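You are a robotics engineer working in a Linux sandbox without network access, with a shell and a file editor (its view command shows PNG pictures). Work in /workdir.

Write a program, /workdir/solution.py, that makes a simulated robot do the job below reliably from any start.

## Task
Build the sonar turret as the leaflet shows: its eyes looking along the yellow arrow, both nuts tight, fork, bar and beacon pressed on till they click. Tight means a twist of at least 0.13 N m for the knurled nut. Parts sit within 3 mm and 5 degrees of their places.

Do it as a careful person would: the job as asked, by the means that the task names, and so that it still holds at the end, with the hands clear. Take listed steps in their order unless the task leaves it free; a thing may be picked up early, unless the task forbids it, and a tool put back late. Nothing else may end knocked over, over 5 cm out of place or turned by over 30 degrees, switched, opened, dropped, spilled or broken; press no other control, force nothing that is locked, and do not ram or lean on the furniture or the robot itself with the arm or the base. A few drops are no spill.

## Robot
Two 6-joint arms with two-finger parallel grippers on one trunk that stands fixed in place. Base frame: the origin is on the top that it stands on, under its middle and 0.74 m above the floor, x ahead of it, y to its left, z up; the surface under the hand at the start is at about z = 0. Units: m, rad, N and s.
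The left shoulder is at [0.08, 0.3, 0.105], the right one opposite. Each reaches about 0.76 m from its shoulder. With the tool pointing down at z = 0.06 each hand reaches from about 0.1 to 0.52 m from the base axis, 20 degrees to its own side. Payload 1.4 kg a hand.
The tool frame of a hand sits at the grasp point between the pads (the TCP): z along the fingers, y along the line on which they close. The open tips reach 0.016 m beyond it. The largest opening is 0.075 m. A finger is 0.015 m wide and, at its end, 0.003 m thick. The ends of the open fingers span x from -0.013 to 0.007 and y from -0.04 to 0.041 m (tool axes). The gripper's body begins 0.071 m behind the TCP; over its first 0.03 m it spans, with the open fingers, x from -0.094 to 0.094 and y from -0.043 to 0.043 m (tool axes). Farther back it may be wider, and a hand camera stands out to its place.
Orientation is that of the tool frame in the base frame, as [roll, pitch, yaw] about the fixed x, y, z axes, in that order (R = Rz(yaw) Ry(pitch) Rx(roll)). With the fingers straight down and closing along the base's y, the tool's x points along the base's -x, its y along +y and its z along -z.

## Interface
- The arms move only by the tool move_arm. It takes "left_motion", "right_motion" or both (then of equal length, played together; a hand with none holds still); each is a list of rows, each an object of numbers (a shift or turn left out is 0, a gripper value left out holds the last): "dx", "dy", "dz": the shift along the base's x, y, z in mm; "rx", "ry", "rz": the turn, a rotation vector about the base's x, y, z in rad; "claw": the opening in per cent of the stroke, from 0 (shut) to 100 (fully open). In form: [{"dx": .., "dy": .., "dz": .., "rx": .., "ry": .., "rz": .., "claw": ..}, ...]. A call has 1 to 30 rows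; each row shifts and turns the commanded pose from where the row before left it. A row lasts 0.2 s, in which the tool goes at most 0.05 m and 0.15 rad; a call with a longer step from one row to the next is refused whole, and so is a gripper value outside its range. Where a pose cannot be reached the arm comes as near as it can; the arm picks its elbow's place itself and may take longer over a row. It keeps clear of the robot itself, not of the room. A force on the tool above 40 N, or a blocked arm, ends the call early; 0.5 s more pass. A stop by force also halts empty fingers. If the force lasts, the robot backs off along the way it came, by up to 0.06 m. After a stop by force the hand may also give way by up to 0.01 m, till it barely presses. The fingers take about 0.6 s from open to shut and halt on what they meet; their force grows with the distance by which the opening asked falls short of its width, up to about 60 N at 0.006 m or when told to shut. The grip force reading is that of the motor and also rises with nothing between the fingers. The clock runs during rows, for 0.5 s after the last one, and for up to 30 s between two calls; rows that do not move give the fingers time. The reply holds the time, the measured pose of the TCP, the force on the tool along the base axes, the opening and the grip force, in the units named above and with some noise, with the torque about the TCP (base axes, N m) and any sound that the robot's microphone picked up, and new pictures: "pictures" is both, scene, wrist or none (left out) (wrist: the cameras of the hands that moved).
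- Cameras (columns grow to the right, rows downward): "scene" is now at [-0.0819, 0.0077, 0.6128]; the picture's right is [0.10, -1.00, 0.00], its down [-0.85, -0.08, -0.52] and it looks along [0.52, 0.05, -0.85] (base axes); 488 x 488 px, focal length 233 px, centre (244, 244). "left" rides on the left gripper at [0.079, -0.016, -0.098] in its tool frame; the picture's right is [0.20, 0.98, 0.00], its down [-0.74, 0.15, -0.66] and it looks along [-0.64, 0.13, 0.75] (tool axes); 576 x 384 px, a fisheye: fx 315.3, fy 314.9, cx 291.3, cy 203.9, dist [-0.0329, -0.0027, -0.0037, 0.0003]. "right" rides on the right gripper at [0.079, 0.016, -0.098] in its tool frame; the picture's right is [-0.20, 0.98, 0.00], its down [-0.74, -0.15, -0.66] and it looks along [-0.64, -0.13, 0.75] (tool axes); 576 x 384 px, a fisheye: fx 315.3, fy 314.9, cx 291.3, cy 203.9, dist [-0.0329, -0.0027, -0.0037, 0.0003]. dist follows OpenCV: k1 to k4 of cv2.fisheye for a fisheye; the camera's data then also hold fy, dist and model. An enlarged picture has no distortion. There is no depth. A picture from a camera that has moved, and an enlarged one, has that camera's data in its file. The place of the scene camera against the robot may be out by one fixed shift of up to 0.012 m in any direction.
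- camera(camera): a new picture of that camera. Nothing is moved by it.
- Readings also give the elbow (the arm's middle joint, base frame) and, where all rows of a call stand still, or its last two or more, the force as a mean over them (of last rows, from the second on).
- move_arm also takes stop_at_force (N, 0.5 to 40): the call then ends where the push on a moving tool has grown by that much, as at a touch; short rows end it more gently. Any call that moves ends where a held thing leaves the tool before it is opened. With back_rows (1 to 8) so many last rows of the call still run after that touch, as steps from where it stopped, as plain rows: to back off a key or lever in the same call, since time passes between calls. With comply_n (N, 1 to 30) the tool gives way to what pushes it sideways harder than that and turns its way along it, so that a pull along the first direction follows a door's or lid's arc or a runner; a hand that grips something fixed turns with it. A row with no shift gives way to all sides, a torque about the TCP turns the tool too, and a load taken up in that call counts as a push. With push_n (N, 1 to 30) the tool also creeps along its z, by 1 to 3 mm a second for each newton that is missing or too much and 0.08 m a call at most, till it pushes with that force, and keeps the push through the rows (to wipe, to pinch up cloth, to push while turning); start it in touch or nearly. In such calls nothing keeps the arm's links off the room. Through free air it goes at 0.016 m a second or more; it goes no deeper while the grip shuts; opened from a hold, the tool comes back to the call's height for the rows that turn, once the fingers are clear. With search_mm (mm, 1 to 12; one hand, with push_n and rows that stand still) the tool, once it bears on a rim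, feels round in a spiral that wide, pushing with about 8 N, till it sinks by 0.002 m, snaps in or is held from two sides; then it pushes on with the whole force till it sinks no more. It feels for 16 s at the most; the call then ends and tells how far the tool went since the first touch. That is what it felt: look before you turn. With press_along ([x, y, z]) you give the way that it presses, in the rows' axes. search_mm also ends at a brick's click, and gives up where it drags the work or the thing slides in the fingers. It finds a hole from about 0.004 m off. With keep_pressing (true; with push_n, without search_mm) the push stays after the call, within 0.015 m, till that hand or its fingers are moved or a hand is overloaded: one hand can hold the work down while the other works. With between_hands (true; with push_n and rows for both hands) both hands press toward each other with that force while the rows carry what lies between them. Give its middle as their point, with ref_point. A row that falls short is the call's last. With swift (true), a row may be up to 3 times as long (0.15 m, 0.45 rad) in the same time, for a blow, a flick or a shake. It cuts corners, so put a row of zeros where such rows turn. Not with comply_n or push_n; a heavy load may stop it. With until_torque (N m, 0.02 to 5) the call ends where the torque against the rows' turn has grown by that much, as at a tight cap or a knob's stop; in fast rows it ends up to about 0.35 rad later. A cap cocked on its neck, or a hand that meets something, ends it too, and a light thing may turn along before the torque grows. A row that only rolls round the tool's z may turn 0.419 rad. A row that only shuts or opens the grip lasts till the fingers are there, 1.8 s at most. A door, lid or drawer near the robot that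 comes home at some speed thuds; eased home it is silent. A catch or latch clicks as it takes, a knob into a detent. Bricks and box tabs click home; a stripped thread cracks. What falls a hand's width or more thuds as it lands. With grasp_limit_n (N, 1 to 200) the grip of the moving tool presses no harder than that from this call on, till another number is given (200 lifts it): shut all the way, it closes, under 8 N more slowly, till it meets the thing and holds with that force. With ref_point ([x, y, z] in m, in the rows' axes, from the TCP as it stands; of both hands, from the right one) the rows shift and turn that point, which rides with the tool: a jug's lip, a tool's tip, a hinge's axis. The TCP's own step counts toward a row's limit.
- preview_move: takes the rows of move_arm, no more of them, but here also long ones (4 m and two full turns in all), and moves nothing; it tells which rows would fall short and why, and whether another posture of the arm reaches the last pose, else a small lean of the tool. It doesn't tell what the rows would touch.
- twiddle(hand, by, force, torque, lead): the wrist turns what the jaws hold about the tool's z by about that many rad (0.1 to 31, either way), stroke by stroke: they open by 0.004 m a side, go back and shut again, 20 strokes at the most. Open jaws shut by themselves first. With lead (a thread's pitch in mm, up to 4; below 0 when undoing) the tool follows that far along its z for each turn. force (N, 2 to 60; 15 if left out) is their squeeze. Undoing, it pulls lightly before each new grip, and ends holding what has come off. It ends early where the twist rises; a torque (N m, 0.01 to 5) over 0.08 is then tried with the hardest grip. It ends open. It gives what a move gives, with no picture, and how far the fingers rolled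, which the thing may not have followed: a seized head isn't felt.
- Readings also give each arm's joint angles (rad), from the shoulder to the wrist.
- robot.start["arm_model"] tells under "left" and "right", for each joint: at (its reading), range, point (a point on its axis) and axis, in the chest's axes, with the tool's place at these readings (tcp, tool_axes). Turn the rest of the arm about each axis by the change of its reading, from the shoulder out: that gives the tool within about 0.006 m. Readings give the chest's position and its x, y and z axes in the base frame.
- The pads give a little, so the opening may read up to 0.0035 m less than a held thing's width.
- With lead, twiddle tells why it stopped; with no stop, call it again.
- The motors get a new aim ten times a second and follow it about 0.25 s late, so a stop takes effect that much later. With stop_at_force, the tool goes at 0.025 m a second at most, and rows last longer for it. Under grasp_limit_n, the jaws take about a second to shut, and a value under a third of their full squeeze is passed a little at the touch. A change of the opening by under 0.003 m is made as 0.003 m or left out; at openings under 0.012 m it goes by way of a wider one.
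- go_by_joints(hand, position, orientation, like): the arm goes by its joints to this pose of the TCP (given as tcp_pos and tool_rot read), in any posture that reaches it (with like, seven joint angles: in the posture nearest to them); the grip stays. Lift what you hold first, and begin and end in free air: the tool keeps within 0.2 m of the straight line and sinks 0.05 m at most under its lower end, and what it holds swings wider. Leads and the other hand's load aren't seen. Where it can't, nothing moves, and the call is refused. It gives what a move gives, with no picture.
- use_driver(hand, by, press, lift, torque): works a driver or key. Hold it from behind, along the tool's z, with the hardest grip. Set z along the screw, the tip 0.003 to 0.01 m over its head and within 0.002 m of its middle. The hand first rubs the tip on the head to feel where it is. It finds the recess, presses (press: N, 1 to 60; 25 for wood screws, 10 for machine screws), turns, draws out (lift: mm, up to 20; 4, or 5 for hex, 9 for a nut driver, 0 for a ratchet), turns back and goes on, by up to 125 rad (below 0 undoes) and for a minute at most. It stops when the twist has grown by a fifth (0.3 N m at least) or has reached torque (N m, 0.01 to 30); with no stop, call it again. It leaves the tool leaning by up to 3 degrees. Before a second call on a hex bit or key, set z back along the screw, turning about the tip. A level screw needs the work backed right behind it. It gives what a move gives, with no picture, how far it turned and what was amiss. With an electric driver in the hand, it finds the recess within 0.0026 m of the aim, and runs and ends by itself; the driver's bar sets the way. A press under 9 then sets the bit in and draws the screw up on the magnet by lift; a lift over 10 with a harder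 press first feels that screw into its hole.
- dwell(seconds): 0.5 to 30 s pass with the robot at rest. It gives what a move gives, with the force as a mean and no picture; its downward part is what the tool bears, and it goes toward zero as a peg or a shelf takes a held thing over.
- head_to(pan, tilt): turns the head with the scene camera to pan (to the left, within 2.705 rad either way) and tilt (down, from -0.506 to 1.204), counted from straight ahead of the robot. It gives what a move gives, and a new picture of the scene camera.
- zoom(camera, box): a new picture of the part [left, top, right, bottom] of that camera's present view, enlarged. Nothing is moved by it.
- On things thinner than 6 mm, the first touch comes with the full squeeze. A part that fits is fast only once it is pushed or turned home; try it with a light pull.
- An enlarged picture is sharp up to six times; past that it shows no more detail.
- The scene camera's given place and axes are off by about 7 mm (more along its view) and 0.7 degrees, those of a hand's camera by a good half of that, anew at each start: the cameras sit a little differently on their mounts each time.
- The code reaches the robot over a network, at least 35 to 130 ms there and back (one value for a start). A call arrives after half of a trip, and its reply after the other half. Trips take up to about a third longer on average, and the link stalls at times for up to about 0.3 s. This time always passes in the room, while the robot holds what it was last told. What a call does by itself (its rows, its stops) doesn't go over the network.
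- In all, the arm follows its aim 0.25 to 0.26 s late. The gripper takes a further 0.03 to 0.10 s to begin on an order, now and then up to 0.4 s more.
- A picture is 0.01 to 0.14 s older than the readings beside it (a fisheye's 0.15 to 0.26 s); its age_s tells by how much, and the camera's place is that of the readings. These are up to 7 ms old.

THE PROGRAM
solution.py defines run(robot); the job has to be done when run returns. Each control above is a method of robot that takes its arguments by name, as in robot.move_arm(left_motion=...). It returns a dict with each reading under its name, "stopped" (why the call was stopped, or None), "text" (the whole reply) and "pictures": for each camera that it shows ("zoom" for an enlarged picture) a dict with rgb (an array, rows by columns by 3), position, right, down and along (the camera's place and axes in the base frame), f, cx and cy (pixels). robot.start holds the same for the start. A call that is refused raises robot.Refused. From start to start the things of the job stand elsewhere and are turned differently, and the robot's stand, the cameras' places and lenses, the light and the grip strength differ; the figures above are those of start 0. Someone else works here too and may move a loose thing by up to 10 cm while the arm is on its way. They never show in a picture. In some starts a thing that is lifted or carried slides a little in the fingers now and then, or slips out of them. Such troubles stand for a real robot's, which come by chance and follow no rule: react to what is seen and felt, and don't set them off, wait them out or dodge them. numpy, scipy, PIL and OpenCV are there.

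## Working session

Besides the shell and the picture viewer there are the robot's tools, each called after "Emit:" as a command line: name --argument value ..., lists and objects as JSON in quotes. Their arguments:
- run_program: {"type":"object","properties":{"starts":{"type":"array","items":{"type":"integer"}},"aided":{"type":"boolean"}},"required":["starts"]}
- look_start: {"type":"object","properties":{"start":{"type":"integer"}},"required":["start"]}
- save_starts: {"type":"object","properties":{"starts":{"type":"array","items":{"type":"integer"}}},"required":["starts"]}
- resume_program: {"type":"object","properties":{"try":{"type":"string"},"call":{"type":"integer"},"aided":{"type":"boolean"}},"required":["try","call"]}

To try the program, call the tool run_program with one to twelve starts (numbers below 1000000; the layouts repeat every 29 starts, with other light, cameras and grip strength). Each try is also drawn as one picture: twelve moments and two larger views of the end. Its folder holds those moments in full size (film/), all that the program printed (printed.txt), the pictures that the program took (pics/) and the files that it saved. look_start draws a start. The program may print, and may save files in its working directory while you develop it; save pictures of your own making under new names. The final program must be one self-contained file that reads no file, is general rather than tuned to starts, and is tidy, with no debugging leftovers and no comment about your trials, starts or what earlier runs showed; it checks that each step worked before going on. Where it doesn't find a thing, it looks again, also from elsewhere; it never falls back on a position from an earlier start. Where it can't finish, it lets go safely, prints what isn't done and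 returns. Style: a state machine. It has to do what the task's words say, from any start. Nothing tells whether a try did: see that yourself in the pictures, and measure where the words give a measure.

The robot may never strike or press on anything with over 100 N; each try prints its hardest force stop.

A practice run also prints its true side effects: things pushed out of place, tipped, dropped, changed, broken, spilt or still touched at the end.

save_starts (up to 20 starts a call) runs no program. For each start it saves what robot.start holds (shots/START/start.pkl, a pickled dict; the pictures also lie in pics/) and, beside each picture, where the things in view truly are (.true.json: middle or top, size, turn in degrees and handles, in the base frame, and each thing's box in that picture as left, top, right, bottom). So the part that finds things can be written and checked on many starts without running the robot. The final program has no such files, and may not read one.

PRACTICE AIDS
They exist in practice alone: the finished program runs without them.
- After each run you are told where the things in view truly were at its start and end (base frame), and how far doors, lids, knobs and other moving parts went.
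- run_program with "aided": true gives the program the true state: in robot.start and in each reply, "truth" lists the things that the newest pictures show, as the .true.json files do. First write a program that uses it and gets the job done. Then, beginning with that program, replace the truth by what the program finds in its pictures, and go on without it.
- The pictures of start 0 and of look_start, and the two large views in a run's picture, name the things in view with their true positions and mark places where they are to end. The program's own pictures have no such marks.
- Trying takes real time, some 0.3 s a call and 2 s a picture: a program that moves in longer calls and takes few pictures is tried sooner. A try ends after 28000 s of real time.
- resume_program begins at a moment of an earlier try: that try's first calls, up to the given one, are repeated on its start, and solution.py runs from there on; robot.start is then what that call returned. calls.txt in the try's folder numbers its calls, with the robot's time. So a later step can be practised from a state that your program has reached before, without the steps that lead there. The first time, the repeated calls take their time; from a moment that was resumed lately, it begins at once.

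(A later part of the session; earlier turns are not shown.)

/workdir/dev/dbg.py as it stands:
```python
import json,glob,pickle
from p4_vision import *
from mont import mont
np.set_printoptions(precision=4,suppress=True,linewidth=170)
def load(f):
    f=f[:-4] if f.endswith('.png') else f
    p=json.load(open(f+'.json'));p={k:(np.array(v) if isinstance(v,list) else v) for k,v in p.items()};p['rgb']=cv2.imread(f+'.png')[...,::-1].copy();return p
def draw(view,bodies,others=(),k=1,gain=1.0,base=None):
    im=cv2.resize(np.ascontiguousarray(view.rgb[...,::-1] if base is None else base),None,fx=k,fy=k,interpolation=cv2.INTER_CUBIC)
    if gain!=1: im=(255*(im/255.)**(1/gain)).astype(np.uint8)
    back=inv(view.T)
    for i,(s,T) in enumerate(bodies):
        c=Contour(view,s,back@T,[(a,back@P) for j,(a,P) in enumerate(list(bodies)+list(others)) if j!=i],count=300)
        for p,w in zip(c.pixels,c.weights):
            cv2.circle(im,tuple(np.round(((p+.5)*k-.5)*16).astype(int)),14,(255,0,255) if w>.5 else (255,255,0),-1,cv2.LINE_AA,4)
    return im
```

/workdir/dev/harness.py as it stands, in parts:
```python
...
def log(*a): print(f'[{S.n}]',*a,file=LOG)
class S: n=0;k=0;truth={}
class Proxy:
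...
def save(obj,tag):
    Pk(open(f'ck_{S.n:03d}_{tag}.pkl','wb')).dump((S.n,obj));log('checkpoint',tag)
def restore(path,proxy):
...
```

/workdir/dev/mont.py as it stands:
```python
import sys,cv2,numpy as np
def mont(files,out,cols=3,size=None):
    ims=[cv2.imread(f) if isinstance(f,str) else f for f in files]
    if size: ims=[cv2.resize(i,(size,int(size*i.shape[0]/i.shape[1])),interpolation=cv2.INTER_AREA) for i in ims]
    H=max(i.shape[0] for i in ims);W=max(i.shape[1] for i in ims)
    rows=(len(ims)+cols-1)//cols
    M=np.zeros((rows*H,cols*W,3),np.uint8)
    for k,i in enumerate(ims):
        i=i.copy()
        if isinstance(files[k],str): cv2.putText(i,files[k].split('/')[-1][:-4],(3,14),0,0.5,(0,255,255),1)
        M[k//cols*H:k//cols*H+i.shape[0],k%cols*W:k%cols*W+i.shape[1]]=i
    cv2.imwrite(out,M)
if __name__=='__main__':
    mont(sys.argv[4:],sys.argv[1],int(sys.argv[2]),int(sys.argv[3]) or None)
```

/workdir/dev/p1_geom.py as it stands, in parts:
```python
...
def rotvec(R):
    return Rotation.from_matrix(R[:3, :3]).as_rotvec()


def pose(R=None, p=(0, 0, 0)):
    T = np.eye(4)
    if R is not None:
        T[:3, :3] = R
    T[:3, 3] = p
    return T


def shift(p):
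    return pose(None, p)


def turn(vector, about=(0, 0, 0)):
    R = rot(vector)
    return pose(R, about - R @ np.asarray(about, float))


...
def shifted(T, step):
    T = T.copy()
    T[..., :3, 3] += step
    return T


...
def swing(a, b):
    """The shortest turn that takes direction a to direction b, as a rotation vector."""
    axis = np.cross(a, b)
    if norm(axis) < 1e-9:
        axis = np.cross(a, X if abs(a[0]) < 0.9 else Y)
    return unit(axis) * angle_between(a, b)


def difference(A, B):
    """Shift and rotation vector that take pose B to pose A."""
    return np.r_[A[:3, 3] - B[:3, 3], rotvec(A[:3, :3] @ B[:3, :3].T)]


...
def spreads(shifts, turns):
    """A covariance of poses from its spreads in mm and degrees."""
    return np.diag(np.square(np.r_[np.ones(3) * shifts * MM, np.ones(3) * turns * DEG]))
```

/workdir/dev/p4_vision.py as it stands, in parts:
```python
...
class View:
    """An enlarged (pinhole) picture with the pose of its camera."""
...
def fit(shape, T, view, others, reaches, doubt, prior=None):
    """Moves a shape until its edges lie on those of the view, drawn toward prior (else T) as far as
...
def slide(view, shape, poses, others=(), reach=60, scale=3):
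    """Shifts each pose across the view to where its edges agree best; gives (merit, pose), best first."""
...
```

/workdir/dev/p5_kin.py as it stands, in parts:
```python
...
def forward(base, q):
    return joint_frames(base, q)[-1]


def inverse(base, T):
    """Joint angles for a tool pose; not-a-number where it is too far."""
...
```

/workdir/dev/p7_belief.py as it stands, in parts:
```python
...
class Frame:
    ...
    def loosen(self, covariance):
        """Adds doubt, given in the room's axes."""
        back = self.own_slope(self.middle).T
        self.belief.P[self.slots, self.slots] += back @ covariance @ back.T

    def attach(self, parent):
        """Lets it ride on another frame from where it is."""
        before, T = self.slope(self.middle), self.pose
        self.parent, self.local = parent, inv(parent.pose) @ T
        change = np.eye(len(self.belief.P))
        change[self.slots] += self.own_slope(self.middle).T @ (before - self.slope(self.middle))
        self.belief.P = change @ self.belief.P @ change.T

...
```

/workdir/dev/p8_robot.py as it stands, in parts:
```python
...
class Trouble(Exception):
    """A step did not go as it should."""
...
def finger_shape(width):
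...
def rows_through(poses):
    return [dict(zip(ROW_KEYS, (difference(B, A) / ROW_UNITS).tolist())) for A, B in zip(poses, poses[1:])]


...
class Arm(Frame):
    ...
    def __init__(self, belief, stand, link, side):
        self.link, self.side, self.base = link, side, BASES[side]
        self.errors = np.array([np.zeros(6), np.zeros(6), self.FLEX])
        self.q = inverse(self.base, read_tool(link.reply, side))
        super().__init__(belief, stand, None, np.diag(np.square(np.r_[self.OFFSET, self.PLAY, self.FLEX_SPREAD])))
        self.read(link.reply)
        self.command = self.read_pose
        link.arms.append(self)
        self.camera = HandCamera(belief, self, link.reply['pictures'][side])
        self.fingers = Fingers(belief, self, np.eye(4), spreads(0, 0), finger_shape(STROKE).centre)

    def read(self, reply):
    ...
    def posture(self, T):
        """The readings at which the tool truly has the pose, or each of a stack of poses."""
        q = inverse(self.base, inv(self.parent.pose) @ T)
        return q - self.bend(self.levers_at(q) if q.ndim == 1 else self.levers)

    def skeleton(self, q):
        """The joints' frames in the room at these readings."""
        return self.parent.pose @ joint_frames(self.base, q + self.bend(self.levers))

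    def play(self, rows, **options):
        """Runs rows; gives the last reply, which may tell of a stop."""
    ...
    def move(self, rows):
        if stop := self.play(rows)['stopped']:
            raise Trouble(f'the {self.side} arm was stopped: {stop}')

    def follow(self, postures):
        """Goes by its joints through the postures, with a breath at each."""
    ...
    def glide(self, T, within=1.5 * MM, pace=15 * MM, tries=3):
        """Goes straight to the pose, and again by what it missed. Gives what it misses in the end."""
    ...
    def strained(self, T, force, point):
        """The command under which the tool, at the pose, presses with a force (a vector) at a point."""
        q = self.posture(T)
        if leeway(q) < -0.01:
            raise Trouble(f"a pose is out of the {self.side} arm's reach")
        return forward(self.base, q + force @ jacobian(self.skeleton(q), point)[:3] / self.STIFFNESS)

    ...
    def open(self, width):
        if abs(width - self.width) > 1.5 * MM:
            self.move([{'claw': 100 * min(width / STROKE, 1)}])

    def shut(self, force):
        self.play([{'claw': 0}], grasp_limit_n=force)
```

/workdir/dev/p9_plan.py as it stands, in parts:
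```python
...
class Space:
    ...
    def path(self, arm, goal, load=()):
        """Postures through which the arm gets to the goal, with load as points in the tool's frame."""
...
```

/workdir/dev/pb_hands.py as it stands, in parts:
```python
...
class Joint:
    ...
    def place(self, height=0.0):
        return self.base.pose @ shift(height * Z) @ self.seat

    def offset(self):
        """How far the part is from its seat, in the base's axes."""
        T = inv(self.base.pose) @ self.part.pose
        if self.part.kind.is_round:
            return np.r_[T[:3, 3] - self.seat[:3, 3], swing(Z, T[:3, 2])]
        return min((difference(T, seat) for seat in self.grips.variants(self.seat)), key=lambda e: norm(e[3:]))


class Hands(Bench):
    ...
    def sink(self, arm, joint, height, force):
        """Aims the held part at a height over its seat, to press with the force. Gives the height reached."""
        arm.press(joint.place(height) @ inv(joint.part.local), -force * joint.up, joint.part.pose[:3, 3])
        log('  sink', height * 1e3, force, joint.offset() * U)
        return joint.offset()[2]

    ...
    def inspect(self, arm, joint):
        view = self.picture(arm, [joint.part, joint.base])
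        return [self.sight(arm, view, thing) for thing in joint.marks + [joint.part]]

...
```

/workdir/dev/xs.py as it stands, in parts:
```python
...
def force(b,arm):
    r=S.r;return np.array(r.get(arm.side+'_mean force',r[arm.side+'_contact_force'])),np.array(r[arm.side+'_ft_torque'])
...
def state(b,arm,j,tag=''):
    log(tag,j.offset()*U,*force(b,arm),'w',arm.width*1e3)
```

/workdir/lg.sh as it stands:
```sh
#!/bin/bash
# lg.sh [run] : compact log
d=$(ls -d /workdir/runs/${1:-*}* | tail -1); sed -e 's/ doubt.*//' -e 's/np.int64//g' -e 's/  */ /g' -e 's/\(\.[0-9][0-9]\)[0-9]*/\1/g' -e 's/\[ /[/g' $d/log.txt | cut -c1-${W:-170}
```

```bash
cd /workdir; ./lg.sh
```

```text
[130] see foot 0.54 e [-0.58 0.52 0.32 0.47 0.45 0.23]
[130] see nut 0.86 e [-1.01 -0.94 -0.35 -0.41 -0.11 0.11]
[130] new model [0.54 0.68 14.32 0.62 0.24 -0. ] [-0.9 0. 3.6] [0.04 -0.03 0.01] w 18.8
[131] see foot 0.54 e [-0.38 0.32 0.22 0.36 0.39 0.2 ]
[131] see nut 0.73 e [-0.44 -0.53 1.15 0.29 -0.19 0.22]
[131] felt [-1.63 0.48 11.08 0.61 0.44 -0. ] [-0.9 0. 3.6] [0.04 -0.03 0.01] w 18.8
[132] sink 16.2 0 [-1.24 0.6 14.71 -0.39 0.43 0. ]
[133] centre [-1.09 -0.14 15.17 0.04 0.38 -0. ]
[134] centre [-1.14 -0.08 15.28 0.18 0.09 -0. ]
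[135] centre [0.39 -0.97 14.46 -0.13 -0.05 0. ]
[136] centre [0.02 -1.08 14.15 -0.24 -0.04 0. ]
[137] centre [-0.44 0.71 13.95 0.16 0.08 -0. ]
[138] sink 9.2 2 [-1.96 -0.13 10.7 -0.2 0.66 0. ]
[139] see foot 0.83 e [-0.49 0.47 -0.82 -0.08 0.18 0.08]
[139] see nut 0.76 e [-0.38 -0.55 1.02 0.05 -0.14 0.04]
[139] touch [-1.96 0.49 11.33 -0.02 0.69 0. ] [0.31 -0.29 3.13] [-0.05 0. -0.02] w 18.5
[140] sink 16.2 0 [-2.09 0.8 15.96 -0.08 0.46 0. ]
[141] centre [-0.98 0.47 15.41 -0.16 0.41 0. ]
[142] centre [-0.63 -0.26 13.4 -0.15 0.07 0. ]
[143] centre [0.27 -0.94 13.06 -0.05 -0.01 0. ]
[144] centre [0.31 -1.14 13.15 -0.18 -0.11 0. ]
[145] centre [-0.12 0.27 13.34 0.11 0.03 -0. ]
[146] sink 9.2 2 [-1.82 0.46 11.09 0.1 0.67 -0. ]
[147] see foot 0.81 e [-0.31 -0.08 -0.41 -0.13 0.15 0.15]
[147] see nut 0.76 e [-0.33 -0.47 0.95 0.03 -0.18 0.15]
[147] touch [-2.05 0.67 11.48 0.2 0.76 -0. ] [-1.6 0.73 1.39] [0. 0. 0.03] w 18.5
[148] sink 16.2 0 [-2.46 1.12 17.18 0.15 0.64 -0. ]
[149] centre [-1.48 0.56 14.74 -0. 0.36 0. ]
[150] centre [0.42 -0.72 12.2 -0.19 -0.25 0. ]
[151] centre [0.09 -0.56 12.07 -0.28 0.11 0. ]
[152] centre [0.37 -0.45 12.17 -0.19 -0.13 0. ]
[153] centre [0.28 -0. 12.23 0.21 -0. 0. ]
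[154] sink 9.2 2 [-1.97 -0.23 7.05 -0.34 0.4 0. ]
[155] see foot 0.82 e [0.09 0.76 -0.43 0.03 0.01 0.14]
[155] see nut 0.76 e [-0.32 -0.45 0.9 -0.03 -0.13 0.24]
[155] touch [-1.41 0.25 7.36 -0.19 0.29 0. ] [0. -0.56 0.68] [-0.07 0.04 -0.03] w 18.5
[156] sink 16.2 0 [-2.02 1.23 16.05 -0.07 0.26 0. ]
[157] centre [-0.58 0.37 14.09 -0.2 0.27 0. ]
[158] centre [-0.73 -1.16 13.94 -0.05 0.2 0. ]
[159] centre [0.32 -1.1 14.02 -0.06 0.2 0. ]
[160] centre [-0.18 -0.01 15.72 0.28 0.11 -0. ]
[161] centre [-0.25 0.94 13.65 -0.04 -0.04 0. ]
[162] sink 9.2 2 [-1.34 0.66 11.18 0.01 0.65 -0. ]
[163] see foot 0.83 e [-0.58 0.04 -0.59 -0.07 0.06 0.02]
[163] see nut 0.75 e [-0.31 -0.42 0.85 -0.05 -0.16 -0.17]
[163] touch [-1.66 1.03 11.7 0.17 0.72 -0. ] [-1.46 0.66 1.73] [-0.05 0.02 -0.04] w 18.5
[163] checkpoint nuton
[164] sink 9.2 5 [-2.45 0.82 11.22 0.17 0.72 -0. ]
[164] roll -1.05
[165] sink 9.2 5 [-2.86 1.14 10.26 0.48 0.39 -0. ]
[165] turn [-2.86 1.14 10.26 0.48 0.39 -0. ] [-3.37 1.26 3.83] [-0.01 0. 0.04] w 18.5
[166] sink 9.2 5 [-1.32 1.97 10.51 0.71 -0.15 0. ]
[166] turn [-1.32 1.97 10.51 0.71 -0.15 0. ] [-2.74 0.99 3.03] [-0.04 0. 0.05] w 18.5
[167] sink 9.2 5 [-0.41 0.71 4.74 -0.13 -0.73 0. ]
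[167] turn [-0.41 0.71 4.74 -0.13 -0.73 0. ] [-1.38 0.18 0.29] [0.17 0.08 0.02] w 18.5
[168] sink 9.2 5 [-0.17 0.81 4.27 -0.29 -0.82 0. ]
[168] turn [-0.17 0.81 4.27 -0.29 -0.82 0. ] [-1.65 0.65 0.15] [0. -0.03 0.03] w 18.5
[169] sink 9.2 5 [0.66 0.93 3.89 -0.18 -1.41 0. ]
[169] turn [0.66 0.93 3.89 -0.18 -1.41 0. ] [0.61 -1.12 2.12] [-0.01 -0.08 0.02] w 18.5
[170] see foot 0.89 e [0.11 0.11 1. 0.58 -0.05 0.22]
[170] see nut 0.79 e [-0.19 0.4 0.76 0.06 -0.22 -0.09]
[170] turned [0.69 0.99 3.01 -0.19 -1.5 0. ] [0.61 -1.12 2.12] [-0.01 -0.08 0.02] w 18.5
[170] checkpoint nutturned
```

```bash
cd /workdir; python - <<'E'
p='dev/p8_robot.py';s=open(p).read()
s=s.replace('''        self.command = self.read_pose
        link.arms''','''        self.command, self.lag = self.read_pose, np.zeros(6)
        link.arms''')
s=s.replace('''            raise Trouble(f'the {self.side} arm was stopped: {stop}')
''','''            raise Trouble(f'the {self.side} arm was stopped: {stop}')
        self.lag = np.nan_to_num(inverse(self.base, self.command) - self.q)
''')
s=s.replace("return forward(self.base, q + force @","return forward(self.base, q + self.lag + force @")
open(p,'w').write(s)
p='dev/xs.py';s=open(p).read()
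s+='''def resume(path,robot):
    o=restore(path,Proxy(robot));S.r=getattr(robot,'start',None)
    for arm in o[0].arms:
        if not hasattr(arm,'lag'):arm.lag=np.zeros(6)
    return o
'''
open(p,'w').write(s)
E
cat > solution.py <<'E'
import os;os.environ['OMP_NUM_THREADS']='1';os.environ['OPENBLAS_NUM_THREADS']='1'
import sys;sys.path.insert(0,'/workdir/dev')
from xs import *
def run(robot):
    b,j=resume('/workdir/runs/028_start0/ck_*nutturned.pkl',robot);arm=b.left;nut=j.part
    b.sink(arm,j,0,5);state(b,arm,j,'pushed');b.sink(arm,j,j.offset()[2],1);state(b,arm,j,'eased')
    nut.attach(j.base)
    for k in range(4):
        z=arm.pose[2,3];t=S.r['clock']
        r=b.link('twiddle',hand='left',by=6.3,force=15,torque=.2,lead=.8);log('dz',(arm.pose[2,3]-z)*1e3,r['clock']-t,*force(b,arm),arm.q)
        log(r['text'].split('\n')[-3:])
        nut.loosen(spreads(2,2));b.inspect(arm,j);state(b,arm,j,'tw');log('foot',j.base.pose[:3,3]*1e3,rotvec(j.base.pose)/DEG)
E
```

```text
(no output)
```

Emit:
resume_program --try "028_start0" --call 170

```text
start 0: the program ran to its end; ended at 494 s after 10 calls; force stops 0; side effects: none; picture: runs/029_start0/film.png
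truly, at the start (base frame, m): turret foot middle [0.309, 0.108, 0.041], turned -135.0 degrees; blue pan servo middle [0.407, 0.284, 0.034], turned -52.0 degrees; clamp plate middle [0.458, 0.186, 0.025], turned -135.0 degrees; sonar sensor middle [0.219, 0.067, 0.019], turned 166.0 degrees; knurled nut middle [0.53, 0.24, 0.017], turned 31.0 degrees; knurled nut middle [0.447, 0.11, 0.017], turned 5.0 degrees; sensor fork middle [0.277, 0.212, 0.016], turned -152.0 degrees; top bar middle [0.267, -0.132, 0.019], turned -144.0 degrees; red beacon middle [0.198, 0.228, 0.009], turned -177.0 degrees; turret parts board middle [0.341, 0.077, 0.013], turned -135.0 degrees; leaflet middle [0.504, -0.087, 0.133], turned -135.0 degrees; teal club t-shirt middle [0.695, 0.439, 0.043], its own corners (two of the hem, then the upper outer ends) [[0.779, 0.532, 0.009], [0.692, 0.413, 0.002], [0.69, 0.582, 0.003], [0.797, 0.453, 0.001]], the middle of its top edge [0.583, 0.367, 0.011], 13% lying open
truly, at the end (base frame, m): turret foot middle [0.31, 0.109, 0.041], turned -135.0 degrees; blue pan servo middle [0.317, 0.117, 0.049], turned -135.0 degrees; clamp plate middle [0.317, 0.116, 0.057], turned -136.0 degrees; sonar sensor middle [0.22, 0.067, 0.019], turned 165.0 degrees; knurled nut middle [0.345, 0.145, 0.069], turned -74.0 degrees; knurled nut middle [0.447, 0.11, 0.017], turned 5.0 degrees; sensor fork middle [0.276, 0.213, 0.016], turned -152.0 degrees; top bar middle [0.267, -0.132, 0.019], turned -144.0 degrees; red beacon middle [0.198, 0.228, 0.009], turned -177.0 degrees; turret parts board middle [0.341, 0.076, 0.013], turned -135.0 degrees; leaflet middle [0.504, -0.087, 0.133], turned -135.0 degrees
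```

```bash
cd /workdir; W=400 ./lg.sh
```

```text
[171] sink 0.0 5 [0.61 0.95 4.9 0.76 -0.99 0. ]
[171] pushed [0.61 0.95 4.9 0.76 -0.99 0. ] [0.69 -0.22 7.58] [0.02 0.03 0.04] w 18.5
[172] sink 4.90 1 [-0.35 0.03 5.66 0.56 -1. 0. ]
[172] eased [-0.35 0.03 5.66 0.56 -1. 0. ] [-4.12 2.08 -2.62] [-0.09 -0.13 0. ] w 18.5
[173] twiddle {'hand': 'left', 'by': 6.3, 'force': 15, 'torque': 0.2, 'lead': 0.8} None ['fingers rolled: 0.90', 'strokes: 3']
[173] dz -5.65 61.30 [-0.37 -0.2 0.23] [0.05 0.02 0. ] [-0.64 0.16 0.26 1.15 -0.01 2.01]
[173] ['head pan, tilt: [0.16, 0.99]', 'fingers rolled: 0.90', 'strokes: 3']
[174] see foot 0.79 e [0.54 0.4 0.49 -0.06 0.04 0.62]
[174] see nut 0.80 e [0.34 0.64 0.19 1.03 -0.25 -0.85]
[174] tw [-0.91 -0.21 5.6 0.04 -0.2 0. ] [-0.37 -0.2 0.23] [0.05 0.02 0. ] w 74.89
[174] foot [305.94 107.69 13.74] [-1.28 -0.76 -135.15]
[175] twiddle {'hand': 'left', 'by': 6.3, 'force': 15, 'torque': 0.2, 'lead': 0.8} None ['fingers rolled: 0.05', 'strokes: 3']
[175] dz -10.86 71.5 [1.16 -0.58 0.28] [-0.02 -0.02 0.06] [-0.64 0.17 0.29 1.11 -0.01 2.05]
[175] ['head pan, tilt: [0.16, 0.99]', 'fingers rolled: 0.05', 'strokes: 3']
[176] see foot 0.79 e [-0.38 -0.62 0.41 -0.2 -0.07 0. ]
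[176] see nut 0.82 e [0.12 -0.14 0.07 0.48 -0.3 0.85]
[176] tw [-0.98 -0.02 5.66 -0.08 0.31 0. ] [1.16 -0.58 0.28] [-0.02 -0.02 0.06] w 74.89
[176] foot [305.88 107.67 13.8 ] [-1.35 -0.75 -135.14]
[177] twiddle {'hand': 'left', 'by': 6.3, 'force': 15, 'torque': 0.2, 'lead': 0.8} None ['fingers rolled: 0.05', 'strokes: 3']
[177] dz -4.66 66.5 [0.3 0.02 0.06] [0.03 0.03 0.06] [-0.65 0.18 0.3 1.1 -0. 2.04]
[177] ['head pan, tilt: [0.16, 0.99]', 'fingers rolled: 0.05', 'strokes: 3']
[178] see foot 0.79 e [0.1 0.03 0.08 -0.05 -0.09 -0.03]
[178] see nut 0.82 e [0.4 0.16 0.27 0.41 -0.11 1.71]
[178] tw [-1.28 0.12 5.78 -0.27 0.64 0. ] [0.3 0.02 0.06] [0.03 0.03 0.06] w 74.89
[178] foot [305.88 107.67 13.81] [-1.36 -0.74 -135.15]
[179] twiddle {'hand': 'left', 'by': 6.3, 'force': 15, 'torque': 0.2, 'lead': 0.8} None ['fingers rolled: 0.05', 'strokes: 3']
[179] dz -8.70 64.30 [0.82 -0.75 0.35] [-0.06 0.04 0.04] [-0.65 0.19 0.32 1.06 -0.01 2.05]
[179] ['head pan, tilt: [0.16, 0.99]', 'fingers rolled: 0.05', 'strokes: 3']
[180] see foot 0.77 e [0.31 0.57 0.09 0.01 -0.06 -0.1 ]
[180] see nut 0.84 e [0.39 0.26 0.18 -0.09 -0.19 0.58]
[180] tw [-1.55 0.2 5.8 -0.09 0.7 0. ] [0.82 -0.75 0.35] [-0.06 0.04 0.04] w 74.89
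[180] foot [305.9 107.7 13.81] [-1.33 -0.72 -135.15]
```

```bash
cd /workdir; cat > solution.py <<'E'
import os;os.environ['OMP_NUM_THREADS']='1';os.environ['OPENBLAS_NUM_THREADS']='1'
import sys;sys.path.insert(0,'/workdir/dev')
from xs import *
def run(robot):
    b,j=resume('/workdir/runs/028_start0/ck_*nutturned.pkl',robot);arm=b.left;nut=j.part
    b.sink(arm,j,.003,2);nut.attach(j.base)
    def tool(h,roll):
        T=j.place(h+.012+.004+.004-.004)@DOWN4
        T=j.base.pose@shift(j.seat[:3,3]+Z*(h+.020))@pose(DOWN)
        T=T@turn((roll-arm.posture(T)[5])*Z)
        return T@shift(-1.1*MM*X)
    def sweep(h,a,c,f,step=.13,**o):
        n=int(abs(c-a)/step)+1
        P=[arm.strained(tool(h,r),-f*j.up,j.place()[:3,3]) for r in np.linspace(a,c,n+1)[1:]]
        return arm.play(rows_through([arm.command]+P)+[{}]*2,**o)
    global DOWN4;DOWN4=np.eye(4)
    log(difference(arm.pose,tool(.005,arm.q[5]))*U,arm.q)
    h=.005;t0=time.time()
    for k in range(12):
        arm.open(.028);sweep(h,arm.q[5],-1.8,0);log('back',difference(arm.pose,tool(h,-1.8))*U)
        nut.loosen(spreads(1,1));b.inspect(arm,j);state(b,arm,j,'nut');h=max(j.offset()[2],0);log('foot',j.base.pose[:3,3]*1e3,rotvec(j.base.pose)/DEG)
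        arm.glide(tool(h,-1.8),.001,tries=2)
        arm.shut(12);r=sweep(h,-1.8,1.8,1.5,until_torque=.08);log('turned',arm.q[5],difference(arm.pose,tool(h,1.8))*U,*force(b,arm),arm.width*1e3,S.r['left_grip_force'],S.r['clock'],time.time()-t0)
        if r['stopped']:save((b,j),'stop');log(r['stopped'])
        if r['stopped'] and h<.001:break
E
sed -i '/DOWN4/d' solution.py
```

```text
(no output)
```

Emit:
resume_program --try "028_start0" --call 170

```text
start 0: the program ran to its end; ended at 467 s after 83 calls; force stops 0; side effects: st nut is still touched; picture: runs/030_start0/film.png
truly, at the start (base frame, m): turret foot middle [0.309, 0.108, 0.041], turned -135.0 degrees; blue pan servo middle [0.407, 0.284, 0.034], turned -52.0 degrees; clamp plate middle [0.458, 0.186, 0.025], turned -135.0 degrees; sonar sensor middle [0.219, 0.067, 0.019], turned 166.0 degrees; knurled nut middle [0.53, 0.24, 0.017], turned 31.0 degrees; knurled nut middle [0.447, 0.11, 0.017], turned 5.0 degrees; sensor fork middle [0.277, 0.212, 0.016], turned -152.0 degrees; top bar middle [0.267, -0.132, 0.019], turned -144.0 degrees; red beacon middle [0.198, 0.228, 0.009], turned -177.0 degrees; turret parts board middle [0.341, 0.077, 0.013], turned -135.0 degrees; leaflet middle [0.504, -0.087, 0.133], turned -135.0 degrees; teal club t-shirt middle [0.695, 0.439, 0.043], its own corners (two of the hem, then the upper outer ends) [[0.779, 0.532, 0.009], [0.692, 0.413, 0.002], [0.69, 0.582, 0.003], [0.797, 0.453, 0.001]], the middle of its top edge [0.583, 0.367, 0.011], 13% lying open
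truly, at the end (base frame, m): turret foot middle [0.309, 0.109, 0.041], turned -134.0 degrees; blue pan servo middle [0.317, 0.116, 0.049], turned -134.0 degrees; clamp plate middle [0.317, 0.116, 0.057], turned -134.0 degrees; sonar sensor middle [0.22, 0.067, 0.019], turned 165.0 degrees; knurled nut middle [0.344, 0.145, 0.065], turned 79.0 degrees; knurled nut middle [0.447, 0.11, 0.017], turned 5.0 degrees; sensor fork middle [0.276, 0.213, 0.016], turned -152.0 degrees; top bar middle [0.267, -0.131, 0.019], turned -144.0 degrees; red beacon middle [0.198, 0.228, 0.009], turned -177.0 degrees; turret parts board middle [0.341, 0.077, 0.013], turned -135.0 degrees; leaflet middle [0.504, -0.087, 0.133], turned -135.0 degrees
```

```bash
cd /workdir; W=220 ./lg.sh | grep -v "see \|until_torque': 0.08} None"
```

```text
[171] sink 3.0 2 [0.15 0.6 5.5 0.33 -1.06 0. ]
[171] [-0.18 1.83 2.15 -0.33 1.52 3.86] [-0.58 0.35 -0.01 1.22 -0.02 0.74]
[173] back [1.82 0.19 -2.97 1.8 0.35 -0.53]
[174] nut [1.04 0.12 5.45 0.07 -0.92 0. ] [1.75 -0.86 0.22] [0.02 -0.03 0.01] w 28.7
[174] foot [306.09 107.86 13.76] [-1.18 -0.72 -135.1 ]
[178] turned 1.80 [-0.42 0.09 -0.67 -1.22 1.92 0.56] [1.72 -1.14 2.25] [-0.07 0.01 0.05] 19.09 13.8 249.0 12.21
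[180] back [-0.99 -1.19 -3.34 1.9 -0.19 -0.58]
[181] nut [1.36 0.38 5.45 0.1 -0.86 0. ] [2.65 -1.5 0.14] [0.02 0. 0.01] w 28.1
[181] foot [306.22 107.99 13.78] [-1.1 -0.68 -135.06]
[185] turned 1.80 [-0.47 0.23 -0.18 -1.46 1.57 0.54] [2.05 -1.25 1.84] [-0.06 0.04 0.05] 19.5 8.2 270.1 23.44
[187] back [-0.94 -0.85 -3.07 1.66 -0.44 -0.32]
[188] nut [1.56 0.41 5.32 0.04 -0.6 0. ] [2.32 -1.2 0.61] [-0.03 0. 0. ] w 28.40
[188] foot [306.32 108.1 13.79] [-1.04 -0.65 -135.02]
[192] turned 1.80 [-0.69 0.2 -0.5 -1.76 1.47 0.41] [0.75 -0.7 1.55] [-0.01 0.04 0.03] 19.09 13.8 291.9 36.07
[194] back [-1.76 -0.19 -3.72 1.76 -0.23 -0.23]
[195] nut [1.66 0.58 5.1 -0.01 -0.44 0. ] [2.28 -0.58 0.12] [-0.02 -0.03 0.03] w 28.1
[195] foot [306.4 108.17 13.82] [-0.99 -0.62 -134.99]
[199] turned 1.80 [-0.2 0.11 0.65 -1.66 1.17 0.28] [1.41 -0.89 2.11] [0.03 0.12 0.03] 18.8 11.6 313.9 49.42
[201] back [-1.3 -1.47 -3.31 1.63 -0.41 -0.25]
[202] nut [1.8 0.58 4.76 0.07 -0.33 0. ] [3.02 -1.16 0.45] [-0.02 0.01 -0.02] w 28.1
[202] foot [306.47 108.24 13.82] [-0.95 -0.61 -134.97]
[206] turned 1.80 [-0.72 -0.48 -0.39 -1.76 1.45 0.38] [2.34 -1.56 1.84] [0.05 0.08 0.03] 18.8 16.4 334.7 62.20
[208] back [-2.34 -0.67 -3.33 1.73 -0.34 -0.37]
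[209] nut [1.94 0.68 4.28 0.21 -0.25 0. ] [-0.34 0.18 -0.54] [0. -0.05 -0.01] w 27.7
[209] foot [306.53 108.29 13.81] [-0.92 -0.6 -134.95]
[213] turned 1.80 [-0.44 -0.56 -1.29 -1.52 1.42 0.59] [1.58 -1.23 1.58] [-0.11 0. 0.01] 18.8 14.5 356.1 76.57
[215] back [-1.86 0.53 -2.78 1.46 -0.22 -0.5 ]
[216] nut [1.82 0.7 3.97 0.21 -0.3 0. ] [2.31 -0.79 0.19] [0.02 0.03 -0.05] w 27.7
[216] foot [306.58 108.34 13.83] [-0.89 -0.59 -134.93]
[220] turned 1.80 [-0.24 -0.02 -0.21 -1.37 1.24 0.63] [0.74 -0.96 1.77] [0.08 0.06 0.05] 18.8 14.5 378.8 91.22
[222] back [-3.36 0.08 -4.12 1.39 -0.13 -0.56]
[223] nut [1.48 0.86 3.48 0.21 -0.1 0. ] [0.44 -0.44 -0.28] [-0.02 -0.01 -0.03] w 27.7
[223] foot [306.6 108.37 13.86] [-0.89 -0.57 -134.9 ]
[226] turned 1.80 [-0.09 -0.06 -0.99 -1.42 1.48 0.45] [-0.68 0.11 0.54] [-0.05 -0.05 0. ] 19.09 8.0 398.9 103.13
[228] back [-0.33 -0.18 -2.8 1.48 -0.22 -0.57]
[229] nut [1.88 0.76 3. 0.25 -0.24 0. ] [1.96 -1.42 0.5 ] [0. 0. -0.01] w 28.1
[229] foot [306.66 108.43 13.86] [-0.85 -0.56 -134.88]
[233] turned 1.80 [-0.24 -0.35 -0.6 -1.49 1.63 0.84] [1.35 -1.2 3.09] [-0.02 0.06 0.01] 19.09 14.8 420.3 116.48
[235] back [1.12 -2.11 -3.88 1.49 -0.65 -0.42]
[236] nut [2.1 0.82 2.35 0.28 -0.11 0. ] [1.15 -0.43 0.54] [0. 0. -0.01] w 28.1
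[236] foot [306.72 108.46 13.83] [-0.82 -0.58 -134.87]
[240] turned 1.80 [0.46 0.33 -0.11 -1.4 1.7 0.48] [0.16 -0.28 1.2 ] [0. -0.03 0.08] 19.09 14.6 441.2 130.49
[242] back [-1.4 -0.66 -1.92 1.36 -0.29 -0.43]
[243] nut [1.98 0.7 2.01 0.25 -0.13 0. ] [1.58 -0.73 -0.05] [0. -0.03 0.01] w 28.1
[243] foot [306.78 108.5 13.82] [-0.79 -0.59 -134.85]
[247] move_arm {'until_torque': 0.08} stopped in row 3 (left hand): the torque grew by the amount asked; the commanded pose is now the measured one []
[247] turned -1.40 [0.89 2.36 0.48 -0.96 -2.31 -160.75] [0.8 -1.2 1.1] [0.09 -0.02 -0.06] 18.8 16.0 453.6 136.88
[247] checkpoint stop
[247] stopped in row 3 (left hand): the torque grew by the amount asked; the commanded pose is now the measured one
[249] back [0.51 -0.01 -1.04 0.06 0.39 0.03]
[250] nut [1.48 0.57 2.17 0.16 -0.05 0. ] [2.32 -0.87 0.24] [0.03 -0.03 -0.03] w 27.7
[250] foot [306.73 108.48 13.84] [-0.82 -0.56 -134.85]
[253] move_arm {'until_torque': 0.08} stopped in row 24 (left hand): the torque grew by the amount asked; the commanded pose is now the measured one []
[253] turned 1.10 [0.03 -0.6 -2.39 -0.04 0.45 40.67] [-0.2 0. -0.5] [-0.02 0.12 -0.01] 19.09 9.1 466.8 145.12
[253] checkpoint stop
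[253] stopped in row 24 (left hand): the torque grew by the amount asked; the commanded pose is now the measured one
```

```bash
cd /workdir; cat > /tmp/t.py <<'E'
import os,sys;sys.path.insert(0,'/workdir/dev');os.chdir('/tmp')
from xs import *
from dbg import load
b,j=resume('/workdir/runs/030_start0/ck_247*',None);arm=b.left
foot,servo,plate=b.parts[:3];nut=j.part
fs=sorted(glob.glob('/workdir/runs/030_start0/pics/*zoom.png'));ims=[]
for f in fs[-3:]:
    p=load(f);v=View(p);cam=v.T
    # camera estimate from the reading
    rd=cam@inv(inv(arm.read_pose)@np.eye(4)) 
    F=foot.pose
    mount=pose(np.array([[.2,.98,0],[-.74,.15,-.66],[-.64,.13,.75]]).T,(.079,-.016,-.098))
    q=inverse(arm.base,cam@inv(mount));v.T=arm.skeleton(q)[-1]@arm.camera.local
    oth=lambda t:[(x.shape,x.pose) for x in(foot,servo,plate,nut) if x is not t]+[(finger_shape(.028),arm.skeleton(q)[-1])]
    T=slide(v,foot.shape,[F],oth(foot),60,3)[0][1]
    r=fit(foot.shape,T,v,oth(foot),(9,6,4,3,2,2),spreads(10,10));v.T=F@inv(r.pose)@v.T;print(f[-12:],v.f,'foot',round(r.share,2),np.sqrt(np.diag(r.noise))*U)
    B=[(foot.shape,F)]
    for t in(servo,plate,nut):
        T=slide(v,t.shape,[t.pose],oth(t),15,1)[0][1]
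        r=fit(t.shape,T,v,oth(t),(6,4,3,2,2),spreads(10,10));R=inv(F)@r.pose;B.append((t.shape,r.pose))
        print('  ',t.name,round(r.share,2),R[:3,3]*1e3,swing(Z,R[:3,2])/DEG,np.sqrt(np.diag(r.noise))*U)
im=draw(v,B,[(finger_shape(.028),arm.skeleton(q)[-1])],k=2,gain=1.3);cv2.imwrite('/workdir/pics/m.png',im[200:])
E
OMP_NUM_THREADS=1 python /tmp/t.py
```

```text
Traceback (most recent call last):
  File "/tmp/t.py", line 4, in <module>
    b,j=resume('/workdir/runs/030_start0/ck_247*',None);arm=b.left
        ~~~~~~^^^^^^^^^^^^^^^^^^^^^^^^^^^^^^^^^^^^^^^^^
  File "/workdir/dev/xs.py", line 28, in resume
    o=restore(path,Proxy(robot));S.r=getattr(robot,'start',None)
                   ~~~~~^^^^^^^
  File "/workdir/dev/harness.py", line 12, in __init__
    def __init__(s,robot): s.r=robot;s.start=robot.start;s.Refused=robot.Refused
                                             ^^^^^^^^^^^
AttributeError: 'NoneType' object has no attribute 'start'
```

View /workdir/pics/m.png

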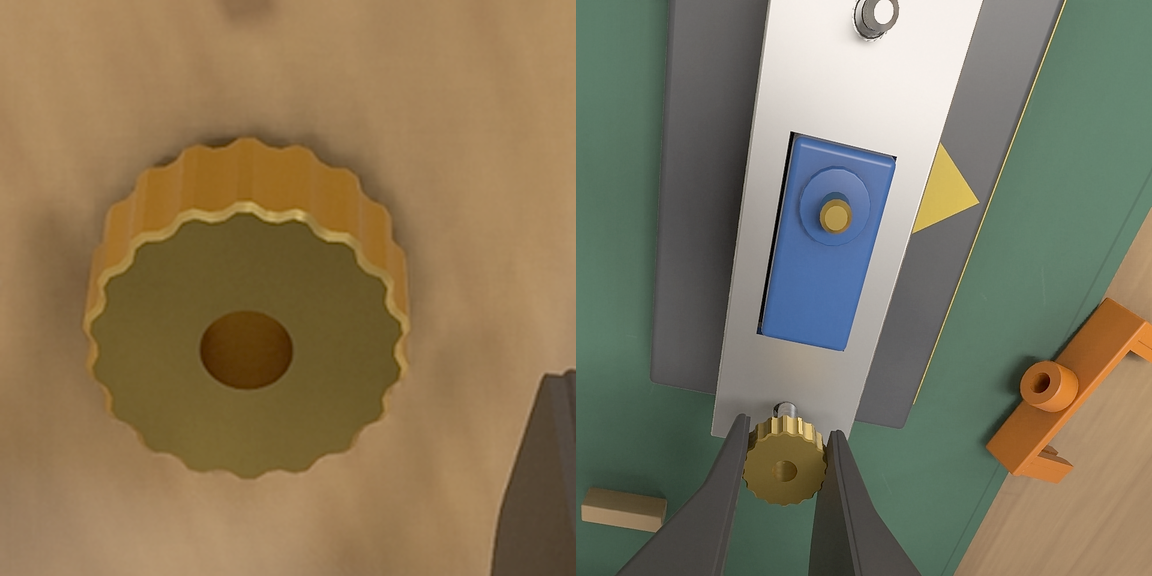

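```bash
cd /workdir; sed -i 's/o=restore(path,Proxy(robot))/o=restore(path,robot and Proxy(robot))/' dev/xs.py; OMP_NUM_THREADS=1 python /tmp/t.py && python -c "
import cv2;i=cv2.imread('/workdir/pics/m.png');cv2.imwrite('/workdir/pics/m.png',cv2.resize(i,None,fx=.75,fy=.75,interpolation=cv2.INTER_AREA))"
```

```text
275_zoom.png 358.1 foot 0.89 [0.15 0.11 0.23 0.2  0.23 0.1 ]
   servo 0.71 [-12.91   0.5   13.89] [-1.19  3.56  0.  ] [0.36 0.44 0.81 0.86 0.81 0.51]
   plate 0.78 [-10.56   0.85  41.54] [-0.18 -0.89  0.  ] [0.14 0.07 0.25 0.61 0.3  0.17]
   nut 0.9 [-49.68   0.88  46.49] [-0.16 -0.55  0.  ] [0.14 0.66 0.82 1.58 1.67 5.43]
283_zoom.png 366.1 foot 0.59 [0.23 0.18 0.39 0.26 0.37 0.18]
   servo 0.34 [-11.6    2.57  23.78] [ 2.24  5.28 -0.  ] [0.18 0.41 0.68 0.9  0.65 0.47]
   plate 0.72 [-10.67  -3.68  45.39] [-0.49  1.29  0.  ] [0.1  0.06 0.34 0.6  0.56 0.13]
   nut 0.9 [-48.23  -4.14  44.27] [ 2.99 -1.42  0.  ] [0.28 0.87 1.19 1.66 1.84 5.79]
290_zoom.png 375.5 foot 0.88 [0.21 0.2  0.22 0.3  0.27 0.12]
   servo 0.47 [-17.01   4.21  21.89] [ 7.96  2.72 -0.  ] [0.18 0.22 0.45 0.8  0.84 0.41]
   plate 0.77 [-9.67  0.7  40.35] [-0.22  0.6   0.  ] [0.13 0.06 0.24 0.59 0.31 0.14]
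   nut 0.91 [-48.47   0.89  46.37] [-0.49  0.88  0.  ] [0.14 0.63 0.8  1.56 1.64 5.31]
```

View /workdir/pics/m.png

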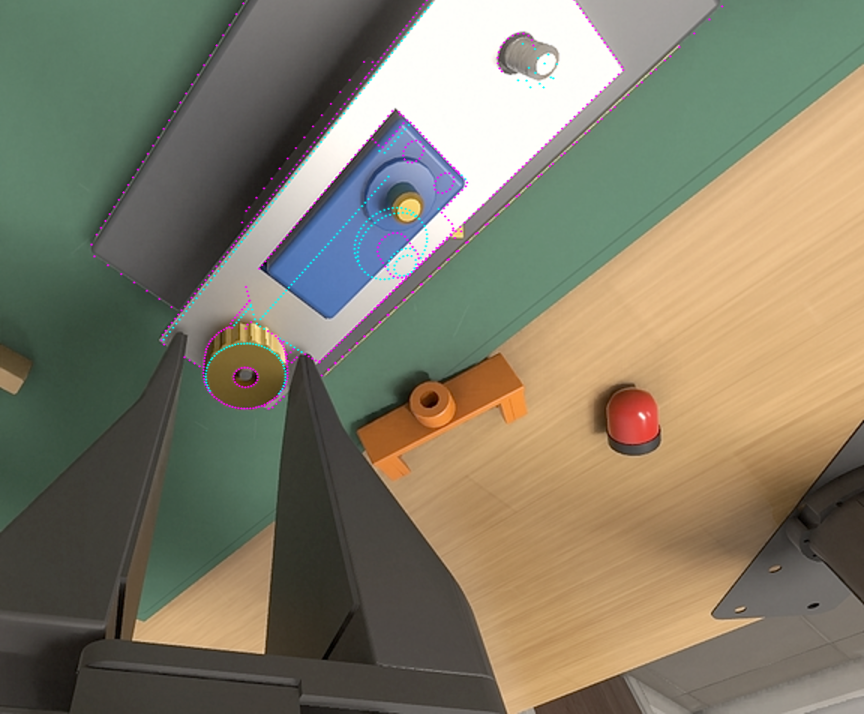

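```bash
cd /workdir
cat > solution.py <<'E'
import os;os.environ['OMP_NUM_THREADS']='1';os.environ['OPENBLAS_NUM_THREADS']='1'
import sys;sys.path.insert(0,'/workdir/dev')
from xs import *
def run(robot):
    b,j=resume('/workdir/runs/030_start0/ck_253*.pkl',robot);arm=b.left;nut=j.part
    def tool(h,roll):
        T=j.base.pose@shift(j.seat[:3,3]+Z*(h+.020))@pose(DOWN)
        T=T@turn((roll-arm.posture(T)[5])*Z)
        return T@shift(-1.1*MM*X)
    def sweep(h,a,c,f,step=.13,**o):
        n=int(abs(c-a)/step)+1
        P=[arm.strained(tool(h,r),-f*j.up,j.place()[:3,3]) for r in np.linspace(a,c,n+1)[1:]]
        return arm.play(rows_through([arm.command]+P)+[{}]*3,**o)
    def show(t):
        c=inverse(arm.base,arm.command);log(t,'cmd %.3f q %.3f d %.3f tz %.2f fz %.1f'%(c[5],arm.q[5],c[5]-arm.q[5],force(b,arm)[1][2],force(b,arm)[0][2]),S.r['left_grip_force'])
    h=0
    arm.open(.028);sweep(h,arm.q[5],-1.2,0);arm.lag*=0
    for k in range(3):sweep(h,-1.2+.1*k,-1.1+.1*k,0);show('free')
    arm.glide(tool(h,-.9),.001,tries=2);arm.shut(45);show('shut');sweep(h,-.9,-.9,10);show('pushed');a=-.9
    for k in range(30):
        s=.1 if abs(inverse(arm.base,arm.command)[5]-arm.q[5])<.012 else .04
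        sweep(h,a,a+s,10);a+=s;show('t')
        if inverse(arm.base,arm.command)[5]-arm.q[5]>.06:break
    b.inspect(arm,j);log('foot',j.base.pose[:3,3]*1e3,rotvec(j.base.pose)/DEG)
    sweep(h,a,arm.q[5],0);show('eased');arm.open(.028);arm.glide(shifted(arm.pose,.03*Z),.005);save((b,j),'tight')
E
```

```text
(no output)
```

Emit:
resume_program --try "030_start0" --call 253

```text
start 0: the program ran to its end; ended at 524 s after 41 calls; force stops 0; side effects: none; picture: runs/031_start0/film.png
truly, at the start (base frame, m): turret foot middle [0.309, 0.108, 0.041], turned -135.0 degrees; blue pan servo middle [0.407, 0.284, 0.034], turned -52.0 degrees; clamp plate middle [0.458, 0.186, 0.025], turned -135.0 degrees; sonar sensor middle [0.219, 0.067, 0.019], turned 166.0 degrees; knurled nut middle [0.53, 0.24, 0.017], turned 31.0 degrees; knurled nut middle [0.447, 0.11, 0.017], turned 5.0 degrees; sensor fork middle [0.277, 0.212, 0.016], turned -152.0 degrees; top bar middle [0.267, -0.132, 0.019], turned -144.0 degrees; red beacon middle [0.198, 0.228, 0.009], turned -177.0 degrees; turret parts board middle [0.341, 0.077, 0.013], turned -135.0 degrees; leaflet middle [0.504, -0.087, 0.133], turned -135.0 degrees; teal club t-shirt middle [0.695, 0.439, 0.043], its own corners (two of the hem, then the upper outer ends) [[0.779, 0.532, 0.009], [0.692, 0.413, 0.002], [0.69, 0.582, 0.003], [0.797, 0.453, 0.001]], the middle of its top edge [0.583, 0.367, 0.011], 13% lying open
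truly, at the end (base frame, m): turret foot middle [0.31, 0.109, 0.041], turned -135.0 degrees; blue pan servo middle [0.317, 0.116, 0.049], turned -135.0 degrees; clamp plate middle [0.318, 0.116, 0.057], turned -135.0 degrees; sonar sensor middle [0.22, 0.067, 0.019], turned 165.0 degrees; knurled nut middle [0.345, 0.145, 0.065], turned 41.0 degrees; knurled nut middle [0.447, 0.11, 0.017], turned 5.0 degrees; sensor fork middle [0.276, 0.214, 0.015], turned -152.0 degrees; top bar middle [0.267, -0.131, 0.019], turned -144.0 degrees; red beacon middle [0.198, 0.228, 0.009], turned -177.0 degrees; turret parts board middle [0.341, 0.077, 0.013], turned -135.0 degrees; leaflet middle [0.504, -0.087, 0.133], turned -135.0 degrees
```

```bash
cd /workdir; cut -c1-150 runs/031_start0/log.txt
```

```text
[256] free cmd -0.851 q -0.861 d 0.010 tz 0.01 fz -0.9 0.1
[257] free cmd -0.759 q -0.767 d 0.008 tz 0.01 fz 0.4 0.1
[258] free cmd -0.668 q -0.678 d 0.010 tz -0.04 fz -1.1 0.1
[259] shut cmd -0.668 q -0.675 d 0.007 tz 0.05 fz 0.3 41.1
[260] pushed cmd -0.668 q -0.676 d 0.008 tz 0.03 fz 10.2 41.7
[261] t cmd -0.577 q -0.601 d 0.023 tz 0.09 fz 8.0 41.2
[262] t cmd -0.541 q -0.565 d 0.024 tz 0.14 fz 8.6 41.4
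[263] t cmd -0.505 q -0.536 d 0.031 tz 0.13 fz 8.3 41.4
[264] t cmd -0.469 q -0.499 d 0.030 tz 0.13 fz 9.8 41.4
[265] t cmd -0.434 q -0.464 d 0.031 tz 0.12 fz 9.9 41.6
[266] t cmd -0.398 q -0.429 d 0.031 tz 0.18 fz 8.7 41.3
[267] t cmd -0.362 q -0.394 d 0.031 tz 0.13 fz 9.3 41.1
[268] t cmd -0.327 q -0.353 d 0.026 tz 0.15 fz 8.3 41.4
[269] t cmd -0.291 q -0.317 d 0.026 tz 0.13 fz 8.6 40.8
[270] t cmd -0.256 q -0.284 d 0.028 tz 0.13 fz 8.5 40.4
[271] t cmd -0.220 q -0.243 d 0.023 tz 0.13 fz 8.9 39.9
[272] t cmd -0.185 q -0.208 d 0.023 tz 0.09 fz 8.5 39.4
[273] t cmd -0.150 q -0.174 d 0.024 tz 0.08 fz 8.2 38.6
[274] t cmd -0.114 q -0.142 d 0.028 tz 0.20 fz 8.8 38.7
[275] t cmd -0.079 q -0.112 d 0.033 tz 0.21 fz 9.4 38.8
[276] t cmd -0.044 q -0.079 d 0.035 tz 0.16 fz 9.2 38.8
[277] t cmd -0.009 q -0.046 d 0.037 tz 0.21 fz 9.0 39.3
[278] t cmd 0.026 q -0.015 d 0.041 tz 0.25 fz 8.3 39.1
[279] t cmd 0.061 q 0.020 d 0.042 tz 0.20 fz 9.6 39.5
[280] t cmd 0.097 q 0.059 d 0.037 tz 0.23 fz 9.5 39.9
[281] t cmd 0.132 q 0.089 d 0.043 tz 0.32 fz 9.2 40.3
[282] t cmd 0.167 q 0.127 d 0.039 tz 0.32 fz 7.9 40.2
[283] t cmd 0.202 q 0.163 d 0.039 tz 0.25 fz 8.8 40.9
[284] t cmd 0.237 q 0.197 d 0.040 tz 0.22 fz 9.1 40.8
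[285] t cmd 0.272 q 0.231 d 0.042 tz 0.23 fz 8.3 41.2
[286] t cmd 0.307 q 0.270 d 0.038 tz 0.21 fz 8.1 41.7
[287] t cmd 0.343 q 0.313 d 0.030 tz 0.21 fz 9.4 41.6
[288] t cmd 0.378 q 0.354 d 0.024 tz 0.13 fz 8.6 41.6
[289] t cmd 0.413 q 0.393 d 0.020 tz 0.06 fz 8.7 41.3
[290] t cmd 0.449 q 0.432 d 0.016 tz 0.03 fz 8.3 40.8
[291]   see foot 0.82 e [-0.94 -0.42  0.    0.32  0.05 -0.02] doubt [1.66 1.55 1.07 0.35 0.38 0.44]
[291]   see nut 0.89 e [ 0.05  1.62 -1.64  0.28  0.08  0.07] doubt [0.34 0.86 1.29 1.07 1.12 3.86]
[291] foot [306.68 108.45  13.86] [  -0.83   -0.53 -134.89]
[292] eased cmd 0.512 q 0.490 d 0.022 tz 0.11 fz 0.2 41.7
[294] checkpoint tight
```

```bash
cd /workdir; cat > solution.py <<'E'
import os;os.environ['OMP_NUM_THREADS']='1';os.environ['OPENBLAS_NUM_THREADS']='1'
import sys;sys.path.insert(0,'/workdir/dev')
from xs import *
def run(robot):
    b,j=resume('/workdir/runs/031_start0/ck_294*.pkl',robot);arm=b.left;nut=j.part
    def tool(h,roll):
        T=j.base.pose@shift(j.seat[:3,3]+Z*(h+.019))@pose(DOWN)
        T=T@turn((roll-arm.posture(T)[5])*Z)
        return T@shift(-1.1*MM*X)
    def sweep(h,a,c,f,step=.13,**o):
        n=int(abs(c-a)/step)+1
        P=[arm.strained(tool(h,r),-f*j.up,j.place()[:3,3]) for r in np.linspace(a,c,n+1)[1:]]
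        return arm.play(rows_through([arm.command]+P)+[{}]*3,**o)
    def nutt():
        r=b.link('zoom',camera='left',box=[100,0,484,384]);return [t for t in r['truth'] if 'nut' in t['name'] and t['centre'][2]>.05]
    def show(t):
        c=inverse(arm.base,arm.command);n=nutt();log(t,'q %.3f d %.3f tz %.2f fz %.1f'%(arm.q[5],c[5]-arm.q[5],force(b,arm)[1][2],force(b,arm)[0][2]),S.r['left_grip_force'],S.r['left_grip_width'],n and n[0]['yaw'])
    log([k for k in robot.start if 'right' not in k and 'left' not in k],nutt())
    h=0;a=arm.q[5]
    arm.glide(tool(h,a),.001,tries=3);arm.shut(200);show('shut');sweep(h,a,a,5);show('pushed')
    for s in [-.02]*5+[-.1]*5+[.1]*14:
        sweep(h,a,a+s,5);a+=s;show('t')
E
```

```text
(no output)
```

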